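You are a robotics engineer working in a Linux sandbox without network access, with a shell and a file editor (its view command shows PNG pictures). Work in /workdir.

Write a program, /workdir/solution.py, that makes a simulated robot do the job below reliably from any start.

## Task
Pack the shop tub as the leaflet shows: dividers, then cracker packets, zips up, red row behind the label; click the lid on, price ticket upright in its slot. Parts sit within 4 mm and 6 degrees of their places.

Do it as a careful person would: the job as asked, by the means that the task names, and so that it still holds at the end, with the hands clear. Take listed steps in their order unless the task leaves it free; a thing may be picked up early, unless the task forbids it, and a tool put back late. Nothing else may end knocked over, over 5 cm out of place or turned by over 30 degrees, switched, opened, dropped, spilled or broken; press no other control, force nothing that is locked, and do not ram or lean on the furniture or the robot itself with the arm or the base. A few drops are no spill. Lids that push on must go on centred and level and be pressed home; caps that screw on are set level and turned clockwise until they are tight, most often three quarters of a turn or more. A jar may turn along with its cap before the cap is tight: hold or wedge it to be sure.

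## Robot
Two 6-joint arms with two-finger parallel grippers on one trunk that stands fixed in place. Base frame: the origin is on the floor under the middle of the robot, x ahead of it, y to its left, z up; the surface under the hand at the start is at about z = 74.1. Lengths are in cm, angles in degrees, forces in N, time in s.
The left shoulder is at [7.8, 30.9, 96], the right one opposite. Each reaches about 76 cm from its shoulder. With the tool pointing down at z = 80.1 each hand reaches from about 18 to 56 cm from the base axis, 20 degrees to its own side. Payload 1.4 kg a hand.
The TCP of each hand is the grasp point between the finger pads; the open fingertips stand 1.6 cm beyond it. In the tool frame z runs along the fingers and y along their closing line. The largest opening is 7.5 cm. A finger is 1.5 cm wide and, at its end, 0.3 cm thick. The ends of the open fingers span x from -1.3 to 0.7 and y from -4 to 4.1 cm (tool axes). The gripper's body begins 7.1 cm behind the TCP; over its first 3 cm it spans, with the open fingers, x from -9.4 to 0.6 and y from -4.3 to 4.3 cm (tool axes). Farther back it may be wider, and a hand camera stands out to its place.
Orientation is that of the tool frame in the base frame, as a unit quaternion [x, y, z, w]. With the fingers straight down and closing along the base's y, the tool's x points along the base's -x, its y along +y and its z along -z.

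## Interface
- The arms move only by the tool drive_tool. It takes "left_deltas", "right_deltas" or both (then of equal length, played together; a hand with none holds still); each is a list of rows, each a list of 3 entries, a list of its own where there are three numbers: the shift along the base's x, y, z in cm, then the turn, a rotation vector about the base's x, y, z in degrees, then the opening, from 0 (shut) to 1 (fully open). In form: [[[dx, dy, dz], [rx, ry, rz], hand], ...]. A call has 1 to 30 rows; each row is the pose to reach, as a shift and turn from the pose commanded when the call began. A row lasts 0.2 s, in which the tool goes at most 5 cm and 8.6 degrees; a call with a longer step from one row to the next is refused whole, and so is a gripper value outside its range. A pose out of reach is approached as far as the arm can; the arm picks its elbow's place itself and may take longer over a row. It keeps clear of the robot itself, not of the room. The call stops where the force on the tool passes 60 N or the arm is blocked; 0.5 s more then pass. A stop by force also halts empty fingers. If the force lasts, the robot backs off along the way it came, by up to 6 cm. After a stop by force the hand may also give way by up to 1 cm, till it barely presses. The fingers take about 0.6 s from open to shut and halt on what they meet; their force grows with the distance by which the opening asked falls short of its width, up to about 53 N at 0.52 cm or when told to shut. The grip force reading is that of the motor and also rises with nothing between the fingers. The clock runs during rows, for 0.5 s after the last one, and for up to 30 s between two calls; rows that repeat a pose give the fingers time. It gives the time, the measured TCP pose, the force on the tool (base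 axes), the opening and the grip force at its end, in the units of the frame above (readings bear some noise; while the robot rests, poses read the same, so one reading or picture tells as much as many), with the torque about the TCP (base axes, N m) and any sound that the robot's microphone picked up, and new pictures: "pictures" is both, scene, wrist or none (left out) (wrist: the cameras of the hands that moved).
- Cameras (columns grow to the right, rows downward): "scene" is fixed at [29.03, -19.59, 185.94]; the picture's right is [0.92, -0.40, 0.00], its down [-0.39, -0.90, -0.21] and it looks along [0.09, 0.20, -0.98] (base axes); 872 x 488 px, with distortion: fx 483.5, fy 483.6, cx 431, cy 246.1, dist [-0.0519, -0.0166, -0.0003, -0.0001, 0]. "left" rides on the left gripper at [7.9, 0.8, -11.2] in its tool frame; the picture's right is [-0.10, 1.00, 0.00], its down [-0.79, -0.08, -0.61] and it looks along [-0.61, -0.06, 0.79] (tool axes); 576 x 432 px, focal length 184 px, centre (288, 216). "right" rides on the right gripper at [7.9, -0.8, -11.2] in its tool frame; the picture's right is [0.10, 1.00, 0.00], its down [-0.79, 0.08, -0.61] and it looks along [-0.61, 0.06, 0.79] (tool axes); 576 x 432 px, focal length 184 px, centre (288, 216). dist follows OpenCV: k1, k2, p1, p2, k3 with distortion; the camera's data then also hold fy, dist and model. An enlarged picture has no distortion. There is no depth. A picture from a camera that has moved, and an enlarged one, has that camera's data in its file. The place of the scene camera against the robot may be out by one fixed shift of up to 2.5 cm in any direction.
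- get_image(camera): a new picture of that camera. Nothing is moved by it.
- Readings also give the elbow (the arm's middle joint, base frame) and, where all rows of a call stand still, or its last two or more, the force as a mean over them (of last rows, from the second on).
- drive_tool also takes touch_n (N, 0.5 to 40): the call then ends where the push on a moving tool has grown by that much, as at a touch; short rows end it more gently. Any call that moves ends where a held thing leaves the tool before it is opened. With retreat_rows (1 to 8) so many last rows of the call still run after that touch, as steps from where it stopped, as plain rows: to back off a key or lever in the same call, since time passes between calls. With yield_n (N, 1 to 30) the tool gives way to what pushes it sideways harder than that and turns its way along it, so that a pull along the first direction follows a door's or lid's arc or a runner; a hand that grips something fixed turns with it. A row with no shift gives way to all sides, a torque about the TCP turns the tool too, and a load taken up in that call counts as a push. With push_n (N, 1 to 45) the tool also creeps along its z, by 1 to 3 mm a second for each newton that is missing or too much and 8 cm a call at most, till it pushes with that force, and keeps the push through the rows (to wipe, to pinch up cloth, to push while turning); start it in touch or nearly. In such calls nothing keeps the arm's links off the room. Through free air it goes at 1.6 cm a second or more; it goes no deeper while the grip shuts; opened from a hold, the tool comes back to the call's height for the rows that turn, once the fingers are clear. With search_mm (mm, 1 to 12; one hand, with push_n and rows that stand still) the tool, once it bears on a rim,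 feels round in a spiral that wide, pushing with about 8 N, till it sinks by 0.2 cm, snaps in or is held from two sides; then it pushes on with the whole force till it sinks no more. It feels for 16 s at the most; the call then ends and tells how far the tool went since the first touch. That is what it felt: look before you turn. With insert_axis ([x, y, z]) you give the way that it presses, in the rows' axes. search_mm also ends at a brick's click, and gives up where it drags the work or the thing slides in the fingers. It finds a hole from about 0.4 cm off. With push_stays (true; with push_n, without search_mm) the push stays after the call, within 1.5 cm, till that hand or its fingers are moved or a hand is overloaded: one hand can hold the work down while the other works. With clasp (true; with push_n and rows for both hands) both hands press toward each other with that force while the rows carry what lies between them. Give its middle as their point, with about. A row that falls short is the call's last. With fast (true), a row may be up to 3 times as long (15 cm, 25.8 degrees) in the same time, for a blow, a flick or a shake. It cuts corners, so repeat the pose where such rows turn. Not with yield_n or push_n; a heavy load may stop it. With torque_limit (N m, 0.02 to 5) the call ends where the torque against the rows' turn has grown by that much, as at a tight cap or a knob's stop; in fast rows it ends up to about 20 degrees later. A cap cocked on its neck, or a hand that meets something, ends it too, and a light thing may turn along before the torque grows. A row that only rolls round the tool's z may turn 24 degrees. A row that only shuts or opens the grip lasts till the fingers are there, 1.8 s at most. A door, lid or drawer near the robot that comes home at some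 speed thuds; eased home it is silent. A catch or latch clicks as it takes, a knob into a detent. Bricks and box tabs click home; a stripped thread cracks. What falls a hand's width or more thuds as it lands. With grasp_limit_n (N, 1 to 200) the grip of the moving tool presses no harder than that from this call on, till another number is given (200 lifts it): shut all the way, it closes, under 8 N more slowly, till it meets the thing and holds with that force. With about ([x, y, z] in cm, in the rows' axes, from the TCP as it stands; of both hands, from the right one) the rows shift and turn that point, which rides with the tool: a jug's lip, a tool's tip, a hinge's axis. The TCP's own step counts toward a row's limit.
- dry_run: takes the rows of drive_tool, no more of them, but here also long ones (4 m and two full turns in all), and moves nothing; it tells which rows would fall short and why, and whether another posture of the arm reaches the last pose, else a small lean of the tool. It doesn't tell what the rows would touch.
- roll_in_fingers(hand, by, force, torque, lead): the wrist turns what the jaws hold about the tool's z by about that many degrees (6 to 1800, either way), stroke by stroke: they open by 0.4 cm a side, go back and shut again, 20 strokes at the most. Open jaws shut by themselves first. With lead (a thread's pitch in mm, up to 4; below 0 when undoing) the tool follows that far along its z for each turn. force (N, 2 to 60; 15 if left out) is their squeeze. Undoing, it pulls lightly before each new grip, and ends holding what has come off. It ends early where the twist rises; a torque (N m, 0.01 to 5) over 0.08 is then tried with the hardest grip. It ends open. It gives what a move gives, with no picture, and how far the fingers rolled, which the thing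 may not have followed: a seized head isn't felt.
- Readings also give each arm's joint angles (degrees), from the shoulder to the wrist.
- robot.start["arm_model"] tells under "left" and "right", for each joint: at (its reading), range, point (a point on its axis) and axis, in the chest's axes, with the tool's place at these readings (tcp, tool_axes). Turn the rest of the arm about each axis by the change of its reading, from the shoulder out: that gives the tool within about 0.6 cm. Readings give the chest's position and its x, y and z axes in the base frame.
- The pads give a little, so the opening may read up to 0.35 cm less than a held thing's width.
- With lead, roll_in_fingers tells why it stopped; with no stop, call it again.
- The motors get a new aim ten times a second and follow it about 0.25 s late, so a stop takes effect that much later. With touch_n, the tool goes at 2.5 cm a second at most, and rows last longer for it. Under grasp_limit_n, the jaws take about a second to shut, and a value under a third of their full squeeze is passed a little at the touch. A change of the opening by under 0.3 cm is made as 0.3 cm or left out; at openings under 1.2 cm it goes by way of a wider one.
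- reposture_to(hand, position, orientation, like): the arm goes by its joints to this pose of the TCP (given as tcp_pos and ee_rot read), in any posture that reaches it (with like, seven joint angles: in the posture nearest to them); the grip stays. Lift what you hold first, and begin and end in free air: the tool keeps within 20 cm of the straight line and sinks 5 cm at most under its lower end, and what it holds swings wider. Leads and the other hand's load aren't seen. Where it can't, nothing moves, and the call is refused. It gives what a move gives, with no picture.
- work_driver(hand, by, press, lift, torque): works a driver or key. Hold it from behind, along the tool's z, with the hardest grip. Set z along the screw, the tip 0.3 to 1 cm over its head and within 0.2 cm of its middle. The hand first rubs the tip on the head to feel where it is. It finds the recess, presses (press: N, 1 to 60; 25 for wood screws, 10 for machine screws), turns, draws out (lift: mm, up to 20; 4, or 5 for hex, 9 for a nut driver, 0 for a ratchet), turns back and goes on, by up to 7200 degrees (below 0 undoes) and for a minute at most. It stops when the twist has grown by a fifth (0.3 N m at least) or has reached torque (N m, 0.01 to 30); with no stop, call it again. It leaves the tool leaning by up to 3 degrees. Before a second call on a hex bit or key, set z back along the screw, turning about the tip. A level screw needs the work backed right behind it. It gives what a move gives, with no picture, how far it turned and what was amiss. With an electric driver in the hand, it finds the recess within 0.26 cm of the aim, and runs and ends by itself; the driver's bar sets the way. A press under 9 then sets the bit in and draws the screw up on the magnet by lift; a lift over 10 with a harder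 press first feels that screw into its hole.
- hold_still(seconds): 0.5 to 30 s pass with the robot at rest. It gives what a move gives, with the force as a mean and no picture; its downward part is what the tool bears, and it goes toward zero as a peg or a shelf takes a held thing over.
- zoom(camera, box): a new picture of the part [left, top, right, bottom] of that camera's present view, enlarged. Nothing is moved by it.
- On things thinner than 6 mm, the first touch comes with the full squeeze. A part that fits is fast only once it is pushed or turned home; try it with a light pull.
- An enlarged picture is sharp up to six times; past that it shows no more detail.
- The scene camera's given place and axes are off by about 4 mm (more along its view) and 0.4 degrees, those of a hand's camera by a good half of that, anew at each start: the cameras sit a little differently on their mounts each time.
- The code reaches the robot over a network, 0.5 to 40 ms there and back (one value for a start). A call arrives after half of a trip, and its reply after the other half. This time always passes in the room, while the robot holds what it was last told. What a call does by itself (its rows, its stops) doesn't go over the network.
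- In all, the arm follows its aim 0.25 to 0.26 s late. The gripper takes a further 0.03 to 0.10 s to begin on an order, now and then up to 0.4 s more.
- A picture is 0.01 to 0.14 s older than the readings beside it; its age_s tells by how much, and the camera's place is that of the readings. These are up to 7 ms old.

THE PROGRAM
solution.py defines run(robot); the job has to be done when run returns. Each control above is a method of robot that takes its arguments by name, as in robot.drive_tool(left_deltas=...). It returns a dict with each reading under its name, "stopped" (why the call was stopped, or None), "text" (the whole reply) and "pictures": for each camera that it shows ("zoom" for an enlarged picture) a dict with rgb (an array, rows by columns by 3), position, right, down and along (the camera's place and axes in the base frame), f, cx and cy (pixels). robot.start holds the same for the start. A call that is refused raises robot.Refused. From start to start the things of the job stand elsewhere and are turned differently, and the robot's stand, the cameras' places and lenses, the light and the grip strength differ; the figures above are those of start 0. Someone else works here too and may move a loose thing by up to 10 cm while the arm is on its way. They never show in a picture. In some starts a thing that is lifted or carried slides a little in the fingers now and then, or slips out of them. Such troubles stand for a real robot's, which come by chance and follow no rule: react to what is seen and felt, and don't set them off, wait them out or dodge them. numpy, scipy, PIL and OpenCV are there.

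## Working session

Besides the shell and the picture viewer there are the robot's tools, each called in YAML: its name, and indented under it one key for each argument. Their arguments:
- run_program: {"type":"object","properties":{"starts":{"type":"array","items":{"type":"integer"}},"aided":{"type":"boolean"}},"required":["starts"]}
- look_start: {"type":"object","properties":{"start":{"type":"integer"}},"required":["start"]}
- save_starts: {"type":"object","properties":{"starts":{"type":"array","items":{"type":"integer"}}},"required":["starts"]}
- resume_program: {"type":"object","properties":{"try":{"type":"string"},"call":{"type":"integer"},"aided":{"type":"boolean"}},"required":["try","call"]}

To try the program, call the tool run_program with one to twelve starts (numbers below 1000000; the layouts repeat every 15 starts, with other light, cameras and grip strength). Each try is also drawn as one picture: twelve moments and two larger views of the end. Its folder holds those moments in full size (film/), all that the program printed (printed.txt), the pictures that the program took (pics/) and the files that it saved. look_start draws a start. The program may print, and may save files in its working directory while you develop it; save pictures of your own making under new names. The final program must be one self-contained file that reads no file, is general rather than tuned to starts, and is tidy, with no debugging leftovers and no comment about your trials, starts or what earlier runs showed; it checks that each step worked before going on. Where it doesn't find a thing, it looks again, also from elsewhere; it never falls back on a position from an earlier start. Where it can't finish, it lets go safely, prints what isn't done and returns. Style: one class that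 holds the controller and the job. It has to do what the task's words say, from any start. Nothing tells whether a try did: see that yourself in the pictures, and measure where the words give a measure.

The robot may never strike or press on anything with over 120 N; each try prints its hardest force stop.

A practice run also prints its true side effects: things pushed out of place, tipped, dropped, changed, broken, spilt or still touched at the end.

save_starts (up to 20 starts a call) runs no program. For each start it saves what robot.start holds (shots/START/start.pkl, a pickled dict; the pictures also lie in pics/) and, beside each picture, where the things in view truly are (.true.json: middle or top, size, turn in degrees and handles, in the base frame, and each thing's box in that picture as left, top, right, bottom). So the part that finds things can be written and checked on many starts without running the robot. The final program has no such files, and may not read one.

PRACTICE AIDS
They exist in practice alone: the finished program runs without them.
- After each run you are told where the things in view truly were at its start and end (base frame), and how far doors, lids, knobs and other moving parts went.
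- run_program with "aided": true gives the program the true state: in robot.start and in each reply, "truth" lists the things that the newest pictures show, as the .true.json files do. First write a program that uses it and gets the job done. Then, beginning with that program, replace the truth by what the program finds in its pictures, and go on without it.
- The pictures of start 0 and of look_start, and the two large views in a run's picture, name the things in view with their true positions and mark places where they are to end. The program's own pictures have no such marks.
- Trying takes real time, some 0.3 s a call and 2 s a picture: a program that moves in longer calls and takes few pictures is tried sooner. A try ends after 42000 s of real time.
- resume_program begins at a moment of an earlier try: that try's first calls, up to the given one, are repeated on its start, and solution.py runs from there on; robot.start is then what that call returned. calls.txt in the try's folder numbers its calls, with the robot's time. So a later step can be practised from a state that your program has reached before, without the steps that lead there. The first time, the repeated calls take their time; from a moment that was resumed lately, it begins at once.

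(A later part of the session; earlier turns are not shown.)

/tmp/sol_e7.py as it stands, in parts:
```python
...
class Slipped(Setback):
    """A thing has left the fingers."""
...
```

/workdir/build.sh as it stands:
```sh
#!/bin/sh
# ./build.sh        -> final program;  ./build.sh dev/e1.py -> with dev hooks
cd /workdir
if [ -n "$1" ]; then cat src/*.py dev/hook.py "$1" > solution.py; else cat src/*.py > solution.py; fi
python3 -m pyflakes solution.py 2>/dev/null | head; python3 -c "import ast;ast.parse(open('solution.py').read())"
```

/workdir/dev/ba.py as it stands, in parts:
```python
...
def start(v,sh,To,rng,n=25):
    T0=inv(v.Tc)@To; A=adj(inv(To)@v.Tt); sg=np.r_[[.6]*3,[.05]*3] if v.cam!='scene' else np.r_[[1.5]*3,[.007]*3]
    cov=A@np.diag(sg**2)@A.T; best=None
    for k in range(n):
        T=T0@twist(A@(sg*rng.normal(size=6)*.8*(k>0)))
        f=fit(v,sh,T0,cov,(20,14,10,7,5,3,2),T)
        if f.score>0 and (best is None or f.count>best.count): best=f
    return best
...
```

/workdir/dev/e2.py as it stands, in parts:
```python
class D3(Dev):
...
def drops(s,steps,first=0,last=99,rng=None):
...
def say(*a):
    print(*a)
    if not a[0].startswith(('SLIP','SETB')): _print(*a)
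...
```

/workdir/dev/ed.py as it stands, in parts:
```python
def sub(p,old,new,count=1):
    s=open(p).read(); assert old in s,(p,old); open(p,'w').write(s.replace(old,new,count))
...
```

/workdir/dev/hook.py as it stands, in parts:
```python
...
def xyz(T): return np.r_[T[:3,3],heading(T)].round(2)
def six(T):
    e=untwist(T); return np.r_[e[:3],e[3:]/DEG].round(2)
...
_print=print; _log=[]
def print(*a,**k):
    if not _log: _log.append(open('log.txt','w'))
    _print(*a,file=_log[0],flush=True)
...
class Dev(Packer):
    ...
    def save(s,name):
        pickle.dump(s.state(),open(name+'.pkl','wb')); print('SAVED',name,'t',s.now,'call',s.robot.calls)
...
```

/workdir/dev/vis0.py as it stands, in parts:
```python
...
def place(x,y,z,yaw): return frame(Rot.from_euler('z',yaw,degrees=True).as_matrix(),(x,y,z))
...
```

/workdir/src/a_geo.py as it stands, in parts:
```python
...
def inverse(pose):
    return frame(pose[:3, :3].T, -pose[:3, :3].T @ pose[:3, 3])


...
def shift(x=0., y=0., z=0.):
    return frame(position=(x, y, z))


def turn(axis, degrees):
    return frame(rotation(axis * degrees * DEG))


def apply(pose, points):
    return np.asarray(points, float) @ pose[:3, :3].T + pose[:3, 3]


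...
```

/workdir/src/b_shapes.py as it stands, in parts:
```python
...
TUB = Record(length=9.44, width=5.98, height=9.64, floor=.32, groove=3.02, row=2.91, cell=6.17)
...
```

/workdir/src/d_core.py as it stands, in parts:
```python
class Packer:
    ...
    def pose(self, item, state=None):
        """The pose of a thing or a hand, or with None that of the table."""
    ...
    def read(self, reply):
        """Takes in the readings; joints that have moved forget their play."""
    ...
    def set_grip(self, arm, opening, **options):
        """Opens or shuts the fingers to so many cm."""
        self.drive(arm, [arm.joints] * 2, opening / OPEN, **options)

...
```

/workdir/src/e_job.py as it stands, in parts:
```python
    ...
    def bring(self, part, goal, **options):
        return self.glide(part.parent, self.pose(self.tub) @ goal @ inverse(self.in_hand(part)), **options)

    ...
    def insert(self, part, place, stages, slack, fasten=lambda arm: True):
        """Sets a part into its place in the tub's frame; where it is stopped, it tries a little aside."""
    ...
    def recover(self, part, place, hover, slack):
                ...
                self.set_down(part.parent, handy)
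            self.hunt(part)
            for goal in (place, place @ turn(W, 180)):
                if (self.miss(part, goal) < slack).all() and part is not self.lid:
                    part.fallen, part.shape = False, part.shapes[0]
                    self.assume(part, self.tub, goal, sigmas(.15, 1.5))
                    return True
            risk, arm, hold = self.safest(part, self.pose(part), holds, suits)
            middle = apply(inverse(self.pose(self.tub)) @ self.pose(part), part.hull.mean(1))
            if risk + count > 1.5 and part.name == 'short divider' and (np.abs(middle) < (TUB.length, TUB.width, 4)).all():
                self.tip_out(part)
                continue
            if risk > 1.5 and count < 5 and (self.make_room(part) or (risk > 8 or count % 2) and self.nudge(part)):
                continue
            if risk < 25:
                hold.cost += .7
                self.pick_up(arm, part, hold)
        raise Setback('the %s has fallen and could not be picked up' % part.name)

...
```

```bash
cd /workdir && cat dev/hook.py; echo ------; cat dev/e2.py; echo -----; cat dev/e7.py; echo ----; cat dev/e1.py
```

```text
# ================================================================ dev hooks
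import pickle, time, traceback, os
np.set_printoptions(precision=2, suppress=True, linewidth=200)
def xyz(T): return np.r_[T[:3,3],heading(T)].round(2)
def six(T):
    e=untwist(T); return np.r_[e[:3],e[3:]/DEG].round(2)
def draw(im,view,shape,pose):
    e=visible(view,shape,pose)
    if not len(e): return
    x,n,sc,_=outline(view,e,pose); y,_,q=match(view,e,pose,3)
    for a,b,m,qq,w,s in zip(x,y,n,q,e[:,WEIGHT],sc):
        t=np.array([-m[1],m[0]])*2; c=(0,255,0) if qq>.3*w and np.linalg.norm(a-b)<max(1.2,.05*s) else (0,0,255)
        cv2.line(im,tuple(((a-t)*16).astype(int)),tuple(((a+t)*16).astype(int)),c,1,cv2.LINE_AA,4)
_print=print; _log=[]
def print(*a,**k):
    if not _log: _log.append(open('log.txt','w'))
    _print(*a,file=_log[0],flush=True)
def say(*a): print(*a); _print(*a)
def reshape(s):
    if hasattr(s,'level'):
        for a in s.arms: s.mean[a.base[2]]-=s.mean[s.level[0]]*(1+s.mean[s.scale[0]])
        J=np.eye(len(s.mean)); J[s.level[0]]=0
        for a in s.arms: J[a.base[2],s.level[0]]=-1
        s.covariance=J@s.covariance@J.T; del s.level
        for p in [s.site]+[getattr(t,'origin',None) for t in s.things]:
            if p is not None: p[2,3]=74
    M={'tub':tub_model,'rack':rack_model,'tray':tray_model,'lid':lid_model,'ticket':ticket_model,'short divider':short_model,'long divider':long_model}; C={}
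    for t in s.things:
        k=t.name if t.name in M else 'p'
        if k=='tub' and t.hull[2,1]>10: t.shape=placed(lid_model(),shift(z=LID.seat),[(-TUB.length,TUB.length,-TUB.width,TUB.width,0,TUB.height)]); continue
        if k not in C: C[k]=M.get(k,packet_model)()
        t.shape=C[k]; t.__dict__.setdefault('fallen',False)
        if k in('ticket','short divider','long divider'): t.shapes=C[k],M[k](False); t.shape=t.shapes[t.fallen]
        else: t.shapes=[t.shape]*2
def addsag(s):
    for a in s.arms:
        if not hasattr(a,'sag'): a.sag=s.unknown([1,.6,.5,.5,.4,.4]); a.slots=np.r_[a.slots,a.sag]
class Dev(Packer):
    n=0; verbose=True
    def state(s):
        return {k:v for k,v in s.__dict__.items() if k not in('robot',)}
    def photograph(s,arm,*a,**k):
        v=Packer.photograph(s,arm,*a,**k); s.n+=1; v.n=s.n
        v.im=v.rgb[:,:,::-1].astype(np.uint8); cv2.imwrite('v%03d.png'%s.n,v.im); v.im=np.clip(255*(v.im/255)**.75,0,255).astype(np.uint8)
        st=s.state(); st['covariance']=st['covariance'].astype(np.float64)
        import gzip; pickle.dump((st,arm.name,v.focal,v.centre),gzip.open('v%03d.pkl'%s.n,'wb',1))
        return v
    def measure(s,view,thing,*a,**k):
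        f=Packer.measure(s,view,thing,*a,**k); s._f=f; s._all=getattr(s,'_all',[])[-3:]+[f]; return f
    def track(s,view,thing):
        e0=inverse(s.eye(view.arm))@s.pose(thing); s._all=[]; ok=Packer.track(s,view,thing); A=s._all
        f=s._f if ok else A[0]; s.note(view,thing,f,ok,e0,'JOLT' if ok and f is not A[0] else 'track'); s._all=[]; return ok
    def note(s,view,thing,f,ok,e0,what):
        s.cover(view,thing); draw(view.im,view,s.whole(thing),f.pose); cv2.imwrite('o%03d.jpg'%view.n,view.im)
        f.view=None; s._f=None
        print('  v%03d %s %s %s %s sc %.2f n %.0f sur %.1f d'%(view.n,view.arm.name[0],what,thing.name,'ok' if ok else 'FAIL',f.score,f.agreed,f.surprise),six(inverse(e0)@f.pose),'f %.0f'%view.focal)
    def update(s,arm,thing,found):
        Packer.update(s,arm,thing,found); s._f=found
    def candidate(s,view,thing,*a,**k):
        t=time.time(); f,p=Packer.candidate(s,view,thing,*a,**k); s.note(view,thing,f,True,f.pose,'cand %.1fs %s'%(time.time()-t,xyz(p))); return f,p
    def read(s,reply):
        Packer.read(s,reply); s.now=reply['time_s']
        for a in s.arms: a.gf=reply[a.name+'_finger_force']
        odd=[l for l in reply.get('text','').split('\n') if l.strip() and not l.startswith(('time_s','left_','right_','chest','heard','stopped','picture')) and 'joints allow' not in l]
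        if odd and reply is not s.robot.start: print('#TEXT',' | '.join(odd)[:300])
    def drive(s,arm,path,grip=None,**o):
        if not len(path): return
        goal=forward(arm.chain,path[-1])@arm.rest; r=Packer.drive(s,arm,path,grip,**o)
        if s.verbose: print('t%.1f %s'%(s.now,arm.name[0]),s.pose(arm)[:3,3].round(2),'err',np.r_[arm.reading[:3,3]-goal[:3,3],turn_vector(arm.reading[:3,:3]@goal[:3,:3].T)/DEG].round(2),'w',arm.width,'g',getattr(arm,'gf',0),'F',arm.force,{k:v for k,v in o.items() if k!='insert_axis'} or '',(r or '')[:75],s.heard)
        return r
    def make_out(s,views,part,middle,extent):
        t=time.time(); b=Packer.make_out(s,views,part,middle,extent); F=s.__dict__.pop('fits',[b,b]); i=[x is b for x in F].index(True); mid=lambda p:apply(p,part.hull.mean(1))
        print('# made out',part.name,'v',s.n,mid(b.pose).round(1),'yaw %.0f tilt %.0f'%(heading(b.pose),np.degrees(np.arccos(b.pose[2,2]))),'M %.2f flip %.2f next %.2f'%(b.merit,F[i^1].merit,max([x.merit for x in F if np.linalg.norm(mid(x.pose)-mid(b.pose))>2],default=0)),'%.0fs'%(time.time()-t))
        for v in views: draw(v.im,v,part.shape,inverse(v.eye)@b.pose); cv2.imwrite('o%03d.jpg'%v.n,v.im)
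        V=[Record(rgb=v.rgb.astype(np.uint8),focal=v.focal,centre=v.centre,covers=v.covers,eye=v.eye) for v in views]
        pickle.dump((s.state(),part,middle,extent,V),open('hunt%03d.pkl'%s.n,'wb')); return b
    def safest(s,part,pose,holds,*a):
        t=time.time(); r=Packer.safest(s,part,pose,holds,*a)
        if not np.allclose(pose,s.pose(part)): return r
        print('# safest risk %.1f'%r[0],r[1] and (r[1].name,'cost %.2f op %.1f'%(r[2].cost,r[2].opening),r[2].grasp[:3,3].round(1),'z',(s.pose(part)@r[2].grasp)[:3,2].round(2)),'%.0fs'%(time.time()-t)); return r
    def make_room(s,part):
        r=Packer.make_room(s,part); print('# make_room',r); return r
    def hunt(s,part):
        Packer.hunt(s,part); s.save('hunted%d'%s.robot.calls)
    def lose(s,part):
        say('SLIP at step',getattr(s,'step',0),part.name,'t',s.now,xyz(s.pose(part))); print(traceback.format_exc()); Packer.lose(s,part); s.save('slip%d'%s.robot.calls)
    def debug(s,*a): print(*a)
    def miss(s,part,goal):
        m=Packer.miss(s,part,goal); print('   miss',six(inverse(s.pose(s.tub)@goal)@s.pose(part)),'own',s.mean[part.slots]/sigmas(1,1)); return m
    def attempt(s,step):
        def logged():
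            try: return step()
            except Exception as e: print(traceback.format_exc()); say('SETBACK step',s.step,repr(e)); raise
        return Packer.attempt(s,logged)
    def report(s):
        sd=np.sqrt(np.diag(s.covariance))
        print('scale %.4f %.4f'%(s.mean[s.scale[0]],sd[s.scale[0]]))
        for a in s.arms:
            print(a.name,'off',s.mean[a.offset],sd[a.offset],'sag',s.mean[a.sag],'base',s.mean[a.base],'seat',s.mean[a.seat]/sigmas(1,1),sd[a.seat]/sigmas(1,1))
        for t in (s.tub,s.rack,s.tray,s.lid): print(t.name,xyz(s.pose(t)))
    def save(s,name):
        pickle.dump(s.state(),open(name+'.pkl','wb')); print('SAVED',name,'t',s.now,'call',s.robot.calls)
    @classmethod
    def load(cls,robot,path):
        s=cls.__new__(cls); s.__dict__.update(pickle.load(open(path,'rb'))); s.robot=robot; reshape(s); addsag(s); s.read(robot.start); return s
class Counting:
    def __init__(s,robot): s.r=robot; s.start=robot.start; s.Refused=robot.Refused; s.calls=0
    def __getattr__(s,k):
        def f(**o): s.calls+=1; return getattr(s.r,k)(**o)
        return f
def resume(robot,run,name):
    import re
    s=Dev.load(robot,'/workdir/runs/%s/%s.pkl'%(run,name))
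    m=re.search(r'SAVED %s t \S+ call (\d+)'%name,open('/workdir/runs/%s/log.txt'%run).read()); robot.calls=int(m.group(1)) if m else 0
    return s
def play(s,first=0,last=99):
    for i,(name,step) in enumerate(s.steps()):
        if first<=i<=last:
            print('=== STEP',i,name); s.step=i
            if s.attempt(step) is not None: s.save('fail'); say('GAVE UP at',i,name); break
            s.save('s%02d'%i)
    s.report(); say('done t %.0f pics %d'%(s.now,s.n))
def audit(s):
    T={}
    for c in ('scene','left','right'):
        for t in s.robot.get_image(camera=c).get('truth') or []: T[(t['name'],*np.round(t['centre'],0))]=t
    T=list(T.values()); tub=[t for t in T if t['name']=='shop tub']
    if not tub: return
    tub=tub[0]; k=1+s.mean[s.scale[0]]; B=inverse(shift(*tub['centre'])@turn(W,tub['yaw'])); worst={}
    for t in T:
        p=apply(B,t['centre'])/k+(0,0,TUB.height/2); n=t['name']; yaw=(t['yaw']-tub['yaw']+45)%90-45
        if 'packet' in n: G=[(u*TUB.cell,(list(COLOURS).index(n.split()[0])-1.5)*TUB.row,TUB.floor+4.23) for u in(-1,0,1)]; n='packet'
        elif 'short' in n: G=[(u*TUB.groove,0,TUB.floor+2.65) for u in(-1,1)]
        elif 'long' in n: G=[(0,u*TUB.row,TUB.floor+2.65) for u in(-1,0,1)]
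        elif 'lid' in n: G=[(0,0,LID.seat+LID.top/2)]
        elif 'ticket' in n: G=[(0,0,LID.seat+LID.floor+TICKET.height/2)]
        else: continue
        d=min((p-g for g in G),key=np.linalg.norm); print('  audit',t['name'],d,'yaw %.1f tilt %.1f'%(yaw,t['tilt']))
        w=worst.setdefault(n.split()[-1][:3] if 'div' not in n else 'div',[0,0,0,0]); w[0]+=1; w[1:]=np.maximum(w[1:],(np.linalg.norm(d),abs(yaw),t['tilt']))
    say('AUDIT',' '.join('%s%d %.2f y%.0f t%.0f;'%(n,*w) for n,w in worst.items()))
def run(robot):
    t=time.time(); robot=Counting(robot)
    try: experiment(robot)
    except Exception: print(traceback.format_exc()); say(traceback.format_exc()[-300:])
    say('real %.0f s'%(time.time()-t))
def auto(robot,cls=None):
    import re,glob
    best=None
    for f in sorted(glob.glob('/workdir/runs/*/log.txt')):
        for name,t,c in re.findall(r'SAVED (\w+) t (\S+) call (\d+)',open(f).read()):
            if abs(float(t)-robot.start['time_s'])<3 and os.path.exists(f[:-7]+name+'.pkl'):
                st=pickle.load(open(f[:-7]+name+'.pkl','rb'))
                if 'left' not in st: continue
                d=sum(np.abs(st[a].joints-np.array(robot.start[a+'_joint angles'])[JOINTS]).sum() for a in('left','right'))+abs(float(t)-robot.start['time_s'])*.1
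                if best is None or d<best[0]: best=d,f.split('/')[-2],name
    say('resume',best); s=resume(robot,*best[1:])
    if cls: s.__class__=cls
    fresh=Packer.__new__(Packer); fresh.mean,fresh.covariance=np.zeros(0),np.zeros((0,0)); fresh.left,fresh.right,fresh.things=s.left,s.right,[]; fresh.prepare_job()
    for k,v in fresh.__dict__.items(): s.__dict__.setdefault(k,v)
    for t in s.things:
        f=next(f for f in fresh.things if t.name.endswith(f.name))
        for k,v in f.__dict__.items():
            if k not in t.__dict__ or k in('enough','post','rolls','opening','release','squeeze','bite','widths'): setattr(t,k,v)
    s.resumed=best[2]; return s
------
class D3(Dev):
    when=None
    def drive(s,arm,path,grip=None,**o):
        if s.when is not None and s.carried(arm) is not None:
            n,frac=s.when; s.when=(n-1,frac) if n else None
            if n==0:
                k=max(1,int(len(path)*frac)); path=list(path)+[path[-1]]*6
                if k>12: Dev.drive(s,arm,path[:k-8]); path=path[k-8:]; k=8
                rows=[]
                for i,j in enumerate(path[:k+3]):
                    p=forward(arm.chain,j)@arm.rest; rows.append([(p[:3,3]-arm.reading[:3,3]).tolist(),(turn_vector(p[:3,:3]@arm.reading[:3,:3].T)/DEG).tolist(),(.15+arm.width/7.5)*(i>=k)])
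                arm.grip=rows[-1][2]; s.read(s.robot.drive_tool(**{arm.name+'_deltas':rows},pictures='none',fast=True))
                raise Slipped('x')
        return Dev.drive(s,arm,path,grip,**o)
    def truth(s,part):
        T=[t for c in ('scene','left','right') for t in s.robot.get_image(camera=c).get('truth') or [] if all(w in t['name'] for w in part.name.split())]
        k=1+s.mean[s.scale[0]]; tub=[t for t in s.robot.get_image(camera='scene').get('truth') or [] if t['name']=='shop tub']
        if not T or not tub: return
        mid=(apply(s.pose(part),part.hull.mean(1))-apply(s.pose(s.tub),(0,0,TUB.height/2)))*k+tub[0]['centre']
        t=min(T,key=lambda t:np.linalg.norm(mid-t['centre'])); print('# truth err',(mid-t['centre']).round(1),'yaw',t['yaw'],'tilt',t['tilt'],'' if np.linalg.norm(mid-t['centre'])<1.2 else sorted({(*t['centre'],t['yaw'],t['tilt']) for t in T}))
    def hunt(s,part):
        if s.now>getattr(s,'limit',1e9): raise TimeoutError
        try: Dev.hunt(s,part)
        finally: s.truth(part)
def drops(s,steps,first=0,last=99,rng=None):
    rng=rng or np.random.default_rng(int(np.asarray(s.robot.start['pictures']['scene']['rgb']).sum())); out=[]
    steps=[int(rng.choice(k)) for k in steps]
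    for i,(name,step) in enumerate(s.steps()):
        if first<=i<=last:
            print('=== STEP',i,name); s.step=i; t=s.now
            if i in steps: s.when=w=(int(rng.choice([0,1,1,1,2])),round(rng.uniform(.1,1),2)); print('# drop',w)
            s.limit=t+1100
            try: r=s.attempt(step)
            except TimeoutError: r=True
            s.when=None
            if i in steps or r: out.append('%d:%.0fs%s'%(i,s.now-t,' FAIL' if r else ''))
            s.save(('fail%02d' if r else 's%02d')%i)
            if r: break
    s.report(); _print(*out); audit(s)
def say(*a):
    print(*a)
    if not a[0].startswith(('SLIP','SETB')): _print(*a)
def experiment(robot):
    if robot.start['time_s']>5:
        s=auto(robot,D3); s.when=None; drops(s,[],s.step,s.step,np.random.default_rng(0))
    else: drops(D3(robot),[(2,3),(4,5,6)],last=6)
-----
class D3(Dev):
    when=None
    def drive(s,arm,path,grip=None,**o):
        if s.when is not None and s.carried(arm) is not None:
            n,frac=s.when; s.when=(n-1,frac) if n else None
            if n==0:
                k=max(1,int(len(path)*frac)); path=list(path)+[path[-1]]*6
                if k>12: Dev.drive(s,arm,path[:k-8]); path=path[k-8:]; k=8
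                rows=[]
                for i,j in enumerate(path[:k+3]):
                    p=forward(arm.chain,j)@arm.rest; rows.append([(p[:3,3]-arm.reading[:3,3]).tolist(),(turn_vector(p[:3,:3]@arm.reading[:3,:3].T)/DEG).tolist(),(.15+arm.width/7.5)*(i>=k)])
                arm.grip=rows[-1][2]; s.read(s.robot.drive_tool(**{arm.name+'_deltas':rows},pictures='none',fast=True))
                raise Slipped('x')
        return Dev.drive(s,arm,path,grip,**o)
    def truth(s,part):
        T=[t for c in ('scene','left','right') for t in s.robot.get_image(camera=c).get('truth') or [] if all(w in t['name'] for w in part.name.split())]
        k=1+s.mean[s.scale[0]]; tub=[t for t in s.robot.get_image(camera='scene').get('truth') or [] if t['name']=='shop tub']
        if not T or not tub: return
        mid=(apply(s.pose(part),part.hull.mean(1))-apply(s.pose(s.tub),(0,0,TUB.height/2)))*k+tub[0]['centre']
        t=min(T,key=lambda t:np.linalg.norm(mid-t['centre'])); print('# truth err',(mid-t['centre']).round(1),'yaw',t['yaw'],'tilt',t['tilt'],'' if np.linalg.norm(mid-t['centre'])<1.2 else sorted({(*t['centre'],t['yaw'],t['tilt']) for t in T}))
    def hunt(s,part):
        if s.now>getattr(s,'limit',1e9): raise TimeoutError
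        try: Dev.hunt(s,part)
        finally: s.truth(part)
def drops(s,steps,first=0,last=99,rng=None):
    rng=rng or np.random.default_rng(int(np.asarray(s.robot.start['pictures']['scene']['rgb']).sum())); out=[]
    steps=[int(rng.choice(k)) for k in steps]
    for i,(name,step) in enumerate(s.steps()):
        if first<=i<=last:
            print('=== STEP',i,name); s.step=i; t=s.now
            if i in steps: s.when=w=(int(rng.choice([0,1,1,1,2])),round(rng.uniform(.1,1),2)); print('# drop',w)
            s.limit=t+LIMIT
            try: r=s.attempt(step)
            except TimeoutError: r=True
            s.when=None
            if i in steps or r: out.append('%d:%.0fs%s'%(i,s.now-t,' FAIL' if r else ''))
            s.save(('fail%02d' if r else 's%02d')%i)
            if r: break
    s.report(); _print(*out); audit(s)
def say(*a):
    print(*a)
    if not a[0].startswith(('SLIP','SETB')): _print(*a)
class D4(D3):
    skip=True
    def hunt(s,part):
        if s.skip: s.skip=False; [s.park(a,FAR_POST) for a in s.arms]
        else: D3.hunt(s,part)
def experiment(robot):
    s=auto(robot,D4); s.when=None; s.skip=s.resumed.startswith('hunted'); drops(s,[],s.step,s.step,np.random.default_rng(0))
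LIMIT=900
----
def experiment(robot):
    s=Dev(robot); play(s); audit(s)
```

```bash
cd /workdir && grep -n "def tip_out" -A 27 src/e_job.py; ls dev | tr '\n' ' '; cat dev/ed.py; ls runs | tail -20 | tr '\n' ' '
```

```text
663:    def tip_out(self, part):
664-        """Tips the tub, low over the packing place, so that a divider that lies on its floor slides out."""
665-        arm, tub = self.left, self.tub
666-        for plate in self.parts_of(tub):
667-            self.take(plate, plate.base)
668-            self.set_down(arm, lambda pose: pose[0, 3] < 40 and abs(pose[1, 3]) > 15)
669-            self.hunt(plate)
670-        self.lose(part)
671-        self.slide_tub(tub.origin)
672-        grasp = self.approach(arm, tub, lambda: shift(.1 - TUB.length, 1.5, TUB.height - .7) @ tool(90, 70), 5., 2.6)
673-        start = self.pose(tub)
674-        points = np.vstack([box_points(tub.hull), apply(grasp, hand_points(0))])
675-        ways = [[on_table(x, y) @ shift(z=z) @ turn(W, yaw) @ turn(U, -tilt) @ shift(z=-TUB.height / 2)
676-                 for x, z, yaw, tilt in ((38, 17, -90, 50), (33, 13, -65, 90), (31, 12, -35, 137))]
677-                for y in (-3, 0, 3, -6)]
678-        way = max(ways, key=lambda way: min(3, *(self.room(apply(pose, points), tub).min() for pose in way)))
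679-        way = [pose @ grasp for pose in (shift(z=10) @ start, *way)]
680-        part.source = start
681-        if self.descend(arm, start @ grasp) < .5:
682-            self.set_grip(arm, 0, grasp_limit_n=40)
683-            with suppress(Setback):
684-                self.glide(arm, *way, *[way[-1]] * 5, pace=1.6)
685-                part.source = self.site
686-                self.glide(arm, *way[::-1], pace=1.6)
687-            self.descend(arm, start @ grasp, 8)
688-            self.set_grip(arm, 2.6)
689-            self.assume_standing(tub, start, 1., 6.)
690-        self.lift(arm, 3, 9)
aud.py ba.py ba2.py col.py col2.py col3.py col4.py drop.py e0.py e1.py e2.py e3.py e5.py e6.py e7.py e8.py e9.py ed.py ends.py gd.sh gr.sh grip_head.py ho.sh hook.py lay.py layouts.pkl lg.sh lib0.py lint.py meas.py null.py off.py pat.py pkdata.py pkeval.py pkfit.py pkviews.py poses6.pkl poses6b.pkl poses8.pkl rd.py reach.py rec.py replay.py sheet.py sq.py sq2.py sq3.py sq4.py src_ctx2 src_ctx3 src_ctx5 src_ctx6 stats.py t.py t1.py t2.py t3.py t4.py t_hunt.py t_show.py tile.py tinteval.py tk.py tl.sh vis0.py zoomfit.py def sub(p,old,new,count=1):
    s=open(p).read(); assert old in s,(p,old); open(p,'w').write(s.replace(old,new,count))
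def between(p,a,b,new):
    s=open(p).read(); i=s.index(a); j=s.index(b,i); open(p,'w').write(s[:i]+new+s[j:])
A,B,C,D,E=('/workdir/src/%s.py'%n for n in ('a_geo','b_shapes','c_vision','d_core','e_job'))
145_start188 146_start194 147_start0 147_start1 148_start200 148_start201 148_start202 148_start203 148_start204 148_start205 148_start206 148_start207 148_start208 148_start209 148_start213 148_start214 149_start206 150_start206 151_start206 152_start206 
```

```bash
cd /workdir && sed -n 150,472p src/d_core.py
```

```text
            middle = np.clip((spots.min(0) + spots.max(0)) // 2, half, arm.size - half)
        reply = self.robot.zoom(camera=arm.name, box=[int(k) for k in (*(middle - half), *(middle + half))])
        picture = reply['pictures']['zoom']
        return Record(arm=arm, rgb=np.asarray(picture['rgb'], np.float32), focal=picture['f'], covers=[],
                      centre=np.array([picture['cx'], picture['cy']]) - .5)

    def whole(self, thing):
        """A thing's model together with the parts that are settled in it."""
        parts = [part for part in self.things if part.parent is thing and part.settled]
        return joined(thing.shape, *(placed(part.shape, part.base) for part in parts)) if parts else thing.shape

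    def extent(self, *things):
        return np.vstack([apply(self.pose(thing), self.whole(thing).edges[:, POINT]) for thing in things])

    def cover(self, view, thing):
        back = inverse(self.eye(view.arm))
        others = [(other, other.shape) for other in self.things if other.base is not None and other is not thing
                  and not (other.parent is thing and other.settled)]
        others += [(arm, hand_model(arm.width)) for arm in self.arms]
        view.covers = [(back @ self.pose(item), shape.blocks) for item, shape in others]

    def measure(self, view, thing, starts=(None,), reach=None):
        expected, slope = self.seen_from(view.arm, thing)
        spread, shape = slope @ self.covariance @ slope.T, self.whole(thing)
        self.cover(view, thing)
        return max((fit(view, shape, expected, spread, start, reach) for start in starts),
                   key=lambda found: found.agreed * found.score * (1 - .15 * (found.surprise > 50)))

    def lies_flat(self, part, pose):
        return abs(pose[2, 1]) > .993 and self.height(pose @ shift(*part.hull.mean(1))) < part.hull[1, 1] + .5

    def jolt(self, thing):
        """Allows for a slip of a thing in the fingers, or for a nudge where it stands."""
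        if self.is_arm(thing.parent):
            self.loosen(thing, sigmas((.5, .05, .5), (6, 25, 1) if thing.fallen else (1, 6, 1)), thing.grasp)
        elif thing.parent is None and not thing.fallen:
            self.loosen(thing, sigmas((.4, .4, 0), (0, 0, 2.5)))
        elif self.lies_flat(thing, self.pose(thing)):
            self.loosen(thing, sigmas((.3, .05, .3), (.3, 3, .3)))
        else:
            self.loosen(thing, sigmas(.3, 3))

    def track(self, view, thing):
        """Corrects the filter by a thing that the picture shows about where it is expected."""
        found = self.measure(view, thing)
        before = self.covariance.copy()
        if found.score < .95:
            self.jolt(thing)
            expected, slope = self.seen_from(view.arm, thing)
            draws = np.random.default_rng(0).multivariate_normal(ZERO.repeat(2), slope @ self.covariance @ slope.T, 8)
            starts = [None] + [expected @ twist(1.2 * draw) for draw in draws]
            starts += [expected @ shift(u) for u in (-1.4, 1.4) if thing.hull[0, 1] > 4]
            if thing.repeats and found.score < .8:
                pose = self.pose(thing)
                starts += self.guesses(view, thing, pose[:2, 3], (8, 8), heading(pose) + np.arange(-9, 10, 3))[0][:5]
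            elif self.is_arm(thing.parent):
                pivot, most = thing.grasp, 99 if thing.fallen else 27
                starts += [expected @ pivot @ turn(V, angle) @ inverse(pivot) for angle in range(-most, most + 1, 6)]
            moved = self.measure(view, thing, starts)
            if moved.agreed > 1.12 * found.agreed + 2 and moved.score > found.score or found.surprise > 50:
                found = moved
            else:
                self.covariance = before.copy()
        if found.score < thing.enough or found.surprise > 50 or found.agreed < 6:
            self.covariance = before
            return False
        self.update(view.arm, thing, found)
        return True

    def guesses(self, view, thing, middle, extent, yaws):
        """Likely poses, in the camera's frame, of a thing within extent of middle, and their error in px."""
        eye = self.eye(view.arm)
        grid = np.mgrid[-extent[0]:extent[0] + .1:.8, -extent[1]:extent[1] + .1:.8, 0:1].reshape(3, -1).T
        centre = inverse(eye) @ on_table(*middle)
        slack = int(np.clip(.6 * view.focal / np.linalg.norm(centre[:3, 3]), 2, 9))
        poses = [centre @ turn(W, yaw) for yaw in yaws]
        return search(view, self.whole(thing), poses, grid @ eye[:3, :3], slack, 10), 2.2 * slack

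    def candidate(self, view, thing, middle, extent, yaws):
        """The best fit of a thing that stands within extent of middle, and its pose; changes nothing."""
        eye, (starts, reach) = self.eye(view.arm), self.guesses(view, thing, middle, extent, yaws)
        before, fits = (self.mean.copy(), self.covariance.copy(), thing.parent, thing.base), []
        for _ in range(4):
            for start in starts:
                self.assume_standing(thing, eye @ start, 8., 25.)
                fits.append(self.measure(view, thing, reach=reach))
            best = np.argmax([found.agreed * found.score * (found.surprise < 40) for found in fits])
            if best < len(fits) - len(starts):
                break
            starts = [fits[best].pose @ shift(way * u, way * v) for u, v in thing.repeats for way in (-1, 1)]
        self.mean, self.covariance, thing.parent, thing.base = before
        return fits[best], eye @ fits[best].pose

    def make_out(self, views, part, middle, extent):
        """The fit of a part that lies anyhow within extent of middle, from pairs of views."""
        if not views:
            return Record(pose=np.eye(4), merit=0)
        grid = np.mgrid[0:2 * extent + 6:.5, 0:2 * extent + 6:.5, 0:19:.5]
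        space = Record(low=np.r_[middle[:2] - extent - 3, ORIGIN[2] + .1], step=.5, size=grid.shape[1:])
        grid, points = grid.reshape(3, -1).T + space.low, np.zeros((0, 3))
        space.taken = self.room(grid, part, self.tub, self.tray, self.rack, exact=True) < .3
        if part.wrinkled:
            points = thinned(np.vstack([wrinkles(*pair) for pair in zip(views[::2], views[1::2])]))
            points = points[(self.room(points, part, exact=True) > .4) & (points[:, 2] > ORIGIN[2] + .8)
                            & (np.abs(points - middle)[:, :2].max(1) < extent + 2)]
            counts = np.bincount(cells_of(space, points), minlength=len(grid)).reshape(space.size)
            space.skin = np.minimum(gaussian_filter(counts * 1., .9) * 2, 1).ravel()
        else:
            space.skin = np.mean([tinted(view, int(part.shape.edges[0, TINT]), grid) for view in views], 0) ** 2 * .7
        for view in views[::2]:
            view.open = ~np.any([hidden(apply(inverse(view.eye @ cover), grid), inverse(cover)[:3, 3], blocks)
                                 for cover, blocks in view.covers], axis=0)
        starts = sift(views[::2], space, part.shape.edges, part.source, 14)
        if part is self.ticket:  # its lit top is easily taken for the end of its white face
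            starts += [start @ shift(z=TICKET.band - TICKET.height) for start in starts if start[2, 2] > .6]
        fits = [fit_all(views, points, part.shape, start) for start in starts]
        core = (box_points(part.hull) + part.hull.mean(1)) / 2
        for found in fits:
            body, upward = apply(found.pose, box_points(part.hull, 1.)), found.pose[2, :3]
            free = space.taken[cells_of(space, apply(found.pose, core))].mean() < .5
            lying = body[:, 2].min() < ORIGIN[2] + 1.2 and np.abs(upward).max() > .92
            supported = lying or self.room(body, part, exact=True).min() < 1.2
            found.merit = (found.merit + .06 * upward[2]) * free * (1 if supported else .5)
        return max(fits, key=lambda found: found.merit)

    def find(self, arm, thing, middle, extent, yaws):
        """Searches the camera's view for a standing thing, then an enlargement of the likeliest place."""
        corners = np.array([(x, y, z) for x in (-1, 1) for y in (-1, 1) for z in (0, 1)])
        view = self.photograph(arm, apply(on_table(*middle), corners * (*extent, 9)), 5.)
        _, pose = self.candidate(view, thing, middle, extent, yaws)
        view = self.photograph(arm, apply(pose, self.whole(thing).edges[:, POINT]), 4.)
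        found, pose = self.candidate(view, thing, pose[:2, 3], (4.8, 4.8), heading(pose) + np.arange(-16, 17, 4))
        if found.score < thing.enough or found.agreed < 20 or found.surprise > 40:
            return False
        expected, slope = self.seen_from(arm, thing)
        away = untwist(inverse(expected) @ found.pose)[:2]
        if away @ np.linalg.solve(slope[:2] @ self.covariance @ slope[:2].T, away) > 12:
            self.assume_standing(thing, pose, 8., 25.)
        self.update(arm, thing, found)
        return True

    # ------------------------------------------------------------ moving

    def joints_for(self, arm, target, near=None):
        """The joint readings that truly bring the hand to target, or None if it is out of reach."""
        error = self.mean[arm.offset] + self.mean[arm.play]
        position = ORIGIN + (target[:3, 3] - ORIGIN) * (1 + self.mean[self.scale[0]]) - self.mean[arm.base]
        if near is None:
            bearing = self.bearing(arm, position)
            spin = np.clip((heading(target @ turn(V, 180)) - bearing + 180) % 360 - 180, -110, 110)
            near = np.array([-arm.side * bearing, 45, 75, 45, 90, arm.side * spin])
        joints, miss = solve_joints(arm.chain, frame(target[:3, :3], position) @ inverse(arm.rest), near + error,
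                                    arm.limits + error[:, None])
        return joints - error - self.mean[arm.sag] * stretch(joints - error) if miss < .03 else None

    def reaches(self, arm, *targets):
        return all(self.joints_for(arm, target) is not None for target in targets)

    def row(self, arm, pose):
        spin = turn_vector(pose[:3, :3] @ arm.reading[:3, :3].T) / DEG
        return [(pose[:3, 3] - arm.reading[:3, 3]).tolist(), spin.tolist(), arm.grip]

    def meets_body(self, arm, target):
        """Asks the robot whether its own body keeps a hand from target, with a little to spare."""
        nearer = shift(-1.5) @ target
        path = np.linspace(arm.joints, self.joints_for(arm, nearer if self.reaches(arm, nearer) else target), 12)
        rows = [self.row(arm, forward(arm.chain, joints) @ arm.rest) for joints in path]
        answer = self.robot.dry_run(**{arm.name + '_deltas': rows})['text']
        return 'body' in answer and 'no clear posture' in answer

    def drive(self, arm, path, grip=None, **options):
        """Plays joint readings as rows; returns why the call was stopped, if it was."""
        arm.grip = arm.grip if grip is None else float(np.clip(grip, 0, 1))
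        poses = [forward(arm.chain, joints) @ arm.rest for joints in path]
        for first in range(0, len(poses), 18):
            rows, last = [], arm.reading
            for pose in poses[first:first + 18]:
                step = untwist(inverse(last) @ pose)
                count = int(np.ceil(max(np.linalg.norm(step[:3]) / 4.8, np.linalg.norm(step[3:]) / DEG / 8.2, .5)))
                rows += [self.row(arm, blend(last, pose, (k + 1) / count)) for k in range(count)]
                last = pose
            reply = self.robot.drive_tool(**{arm.name + '_deltas': rows[:30]}, pictures='none', **options)
            self.read(reply)
            self.heard += reply.get('heard') or ''
            if 'left the tool' in (reply['stopped'] or ''):
                raise Slipped('a thing slipped out of the %s hand' % arm.name)
            if reply['stopped']:
                return reply['stopped']
        return None

    def glide(self, arm, *targets, pace=2.5, wait=0, **options):
        """Moves the hand along straight lines after wait rows; pace is in cm a row."""
        path, last = [arm.joints] * (wait + 1), self.pose(arm)
        for target in targets:
            step = untwist(inverse(last) @ target)
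            count = int(np.ceil(max(np.linalg.norm(step[:3]), np.linalg.norm(step[3:]) / DEG / 2.4, .01) / pace))
            for k in range(count):
                joints = self.joints_for(arm, blend(last, target, (k + 1) / count), path[-1])
                if joints is not None:
                    path.append(joints)
                elif k + 1 == count:
                    raise Setback('a place is out of the %s arm\'s reach' % arm.name)
            last = target
        return self.drive(arm, path[1:], **options)

    def carried(self, arm):
        return next((thing for thing in self.things if thing.parent is arm), None)

    def probes(self, arm, opening):
        """Points on the outside of a hand, its camera and its load, in the tool's frame."""
        points = [hand_points(opening)]
        load = self.carried(arm)
        if load is not None:
            points.append(apply(self.in_hand(load), box_points(load.hull)))
        return np.vstack(points)

    def in_hand(self, thing):
        return thing.base @ twist(self.mean[thing.slots])

    def room(self, points, *ignore, exact=False):
        """How far each of the points stays from the things on the table: from their hulls, unless exact."""
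        least = np.full(len(points), np.inf)
        for thing in self.things:
            if not self.is_arm(thing.parent) and not any(thing is other for other in ignore):
                local = apply(inverse(self.pose(thing)), points)
                for box in thing.shape.solids if exact else [thing.hull]:
                    least = np.minimum(least, np.maximum(box[:, 0] - local, local - box[:, 1]).max(1))
        return least

    def headroom(self, points, *ignore):
        return np.minimum(self.room(points, *ignore), points[:, 2] - ORIGIN[2]).min()

    def pose_at(self, arm, joints):
        now, arm.joints = arm.joints, joints
        pose, arm.joints = self.pose(arm), now
        return pose

    def raised(self, arm, pose, rise):
        """Joints for a pose lifted by rise, with the fingers leant outward as far as the reach asks."""
        across = np.cross(W, self.outward(arm, pose))
        for lean in range(0, 41, 5):
            joints = self.joints_for(arm, frame(rotation(-across * lean * DEG) @ pose[:3, :3], pose[:3, 3] + rise * W))
            if joints is not None:
                return joints
        return None

    def travel(self, arm, target, opening=None):
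        """Moves the hand through free air by its joints, in as low an arch as clears everything."""
        goal, start = self.joints_for(arm, target), self.pose(arm)
        if goal is None:
            raise Setback('a place is out of the %s arm\'s reach' % arm.name)
        probes, best = self.probes(arm, max(arm.width, opening or 0)), None
        ends = min(self.headroom(apply(pose, probes)) for pose in (start, target))
        for rise in (0, 2, 4, 7, 10):
            stops = [self.raised(arm, pose, rise) for pose in (start, target)] if rise else []
            path = [arm.joints]
            for stop in [joints for joints in stops if joints is not None] + [goal]:
                count = 1 + int(np.abs(stop - path[-1]).max() / 4)
                path += list(np.linspace(path[-1], stop, count + 1)[1:])
            middle = path[len(path) // 4:-(len(path) // 4) or None]
            room = min(self.headroom(apply(self.pose_at(arm, joints), probes)) - needed
                       for part, needed in ((path, min(ends - .2, 1.5)), (middle, min(ends + .5, 1.5)))
                       for joints in part)
            if best is None or room > best[0] + .05:
                best = room, path
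            if room >= 0:
                break
        path = best[1]
        path = path[1:-1] + [(path[-2] + 3 * goal) / 4, goal]
        if self.drive(arm, path, None if opening is None else opening / OPEN):
            raise Setback('the %s arm was stopped on its way' % arm.name)

    def above(self, arm, pose, rise):
        """The pose lifted by rise, or by as much of it as the arm reaches."""
        for part in (1, .8, .6, .4, .2):
            joints = self.raised(arm, pose, rise * part)
            if joints is not None:
                return self.pose_at(arm, joints)
        return pose

    def lift(self, arm, straight, rise):
        """Takes the hand up by rise, of which the first part is straight up."""
        pose = self.pose(arm)
        steps = [shift(z=height) @ pose for height in range(1, straight + 1)]
        highest = [step for step in steps if self.reaches(arm, step)][-1:]
        self.glide(arm, *highest, self.above(arm, pose, rise), pace=1.6)

    def press(self, arm, force, rows=8):
        self.drive(arm, [arm.joints] * rows, push_n=force, insert_axis=[0, 0, -1])

    def relax(self, arm, most=7):
        """Eases off a press, by which the soft joints have been bent, to so many N at most."""
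        for _ in range(4):
            if arm.force[2] > most:
                self.glide(arm, shift(z=(arm.force[2] - most + 4) / 25) @ self.pose(arm), pace=.6)

    def set_grip(self, arm, opening, **options):
        """Opens or shuts the fingers to so many cm."""
        self.drive(arm, [arm.joints] * 2, opening / OPEN, **options)

    def vantage(self, arm, point, yaw, pitch, roll, distance, ahead=10.):
        """The hand's pose that shows a point so many degrees ahead of the fingers' direction."""
        pose = tool(yaw, pitch, roll)
        ray = pose[:3, :3] @ (-np.sin(ahead * DEG), 0, np.cos(ahead * DEG))
        return shift(*(point - distance * ray - pose[:3, :3] @ arm.mount[:3, 3])) @ pose

    def lookout(self, arm, poses):
        """Takes a camera to the first of the poses that is high enough, if possible with the elbow well bent."""
        poses = [pose for pose in poses if self.height(pose) > 16 and self.reaches(arm, pose)]
        if poses:
            pose = max(poses, key=lambda pose: min(self.joints_for(arm, pose)[2], BENT))
            self.travel(arm, pose, None if self.carried(arm) else OPEN)
        return bool(poses)

    def bearing(self, arm, point):
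        way = point - arm.chain.points[0]
        return np.arctan2(way[1], way[0]) / DEG

    def outward(self, arm, pose):
        return turn(W, self.bearing(arm, pose[:3, 3]))[:3, 0]

    def height(self, pose):
        return pose[2, 3] - ORIGIN[2]
```

```bash
cd /workdir && python3 - <<'E'
import sys; sys.path.insert(0,'dev')
from ed import *
sub(E,"""            middle = apply(inverse(self.pose(self.tub)) @ self.pose(part), part.hull.mean(1))
            if risk + count > 1.5 and part.name == 'short divider' and (np.abs(middle) < (TUB.length, TUB.width, 4)).all():
""","""            middle = apply(inverse(self.pose(self.tub)) @ self.pose(part), part.hull.mean(1))
            sunk = (np.abs(middle) < (TUB.length, TUB.width, 4)).all()
            if sunk and part.name == 'short divider' and risk + count > 1.5:
""")
s=open('dev/e2.py').read()
i=s.index('def experiment')
s=s[:i]+'''
class D5(D3):
    todo=None
    def lower(s,part,place,stages,slack):
        if s.todo==s.step:
            s.todo=None; r=s.rng
            inward=-np.sign(place[0,3])*r.uniform(-1,5)
            goal=shift(inward,r.uniform(-.3,.3),r.uniform(0,2.5))@place@stages[0].offset@turn(W,r.choice([-1,1])*r.uniform(8,40))
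            print('# drop over tub',xyz(goal))
            try: s.bring(part,goal)
            except Setback: s.bring(part,shift(inward)@place@stages[0].offset@turn(W,10))
            s.set_grip(part.parent,1.2)
            raise Slipped('x')
        return D3.lower(s,part,place,stages,slack)
    def tip_out(s,part):
        say('TIP',six(inverse(s.pose(s.tub))@s.pose(part)@shift(*part.hull.mean(1)))[:3],'tilt %.0f'%np.degrees(np.arccos(s.pose(part)[2,2])),'t',s.now); s.save('tip%d'%s.robot.calls); return D3.tip_out(s,part)
def experiment(robot):
    s=D5(robot); s.rng=r=np.random.default_rng(int(np.asarray(s.robot.start['pictures']['scene']['rgb']).sum())); s.todo=int(r.choice([2,3])); _print('drop at',s.todo)
    drops(s,[],0,3)
'''
open('dev/e4.py','w').write(s)
E
awk 'length>120 {print FILENAME": "FNR}' src/*.py; ./build.sh dev/e4.py; rm -rf runs/14[0-7]_*/pics runs/14[0-7]_*/v* runs/14[0-7]_*/o* runs/149_* runs/151_*; du -sh .
```

```text
4.3G	.
```

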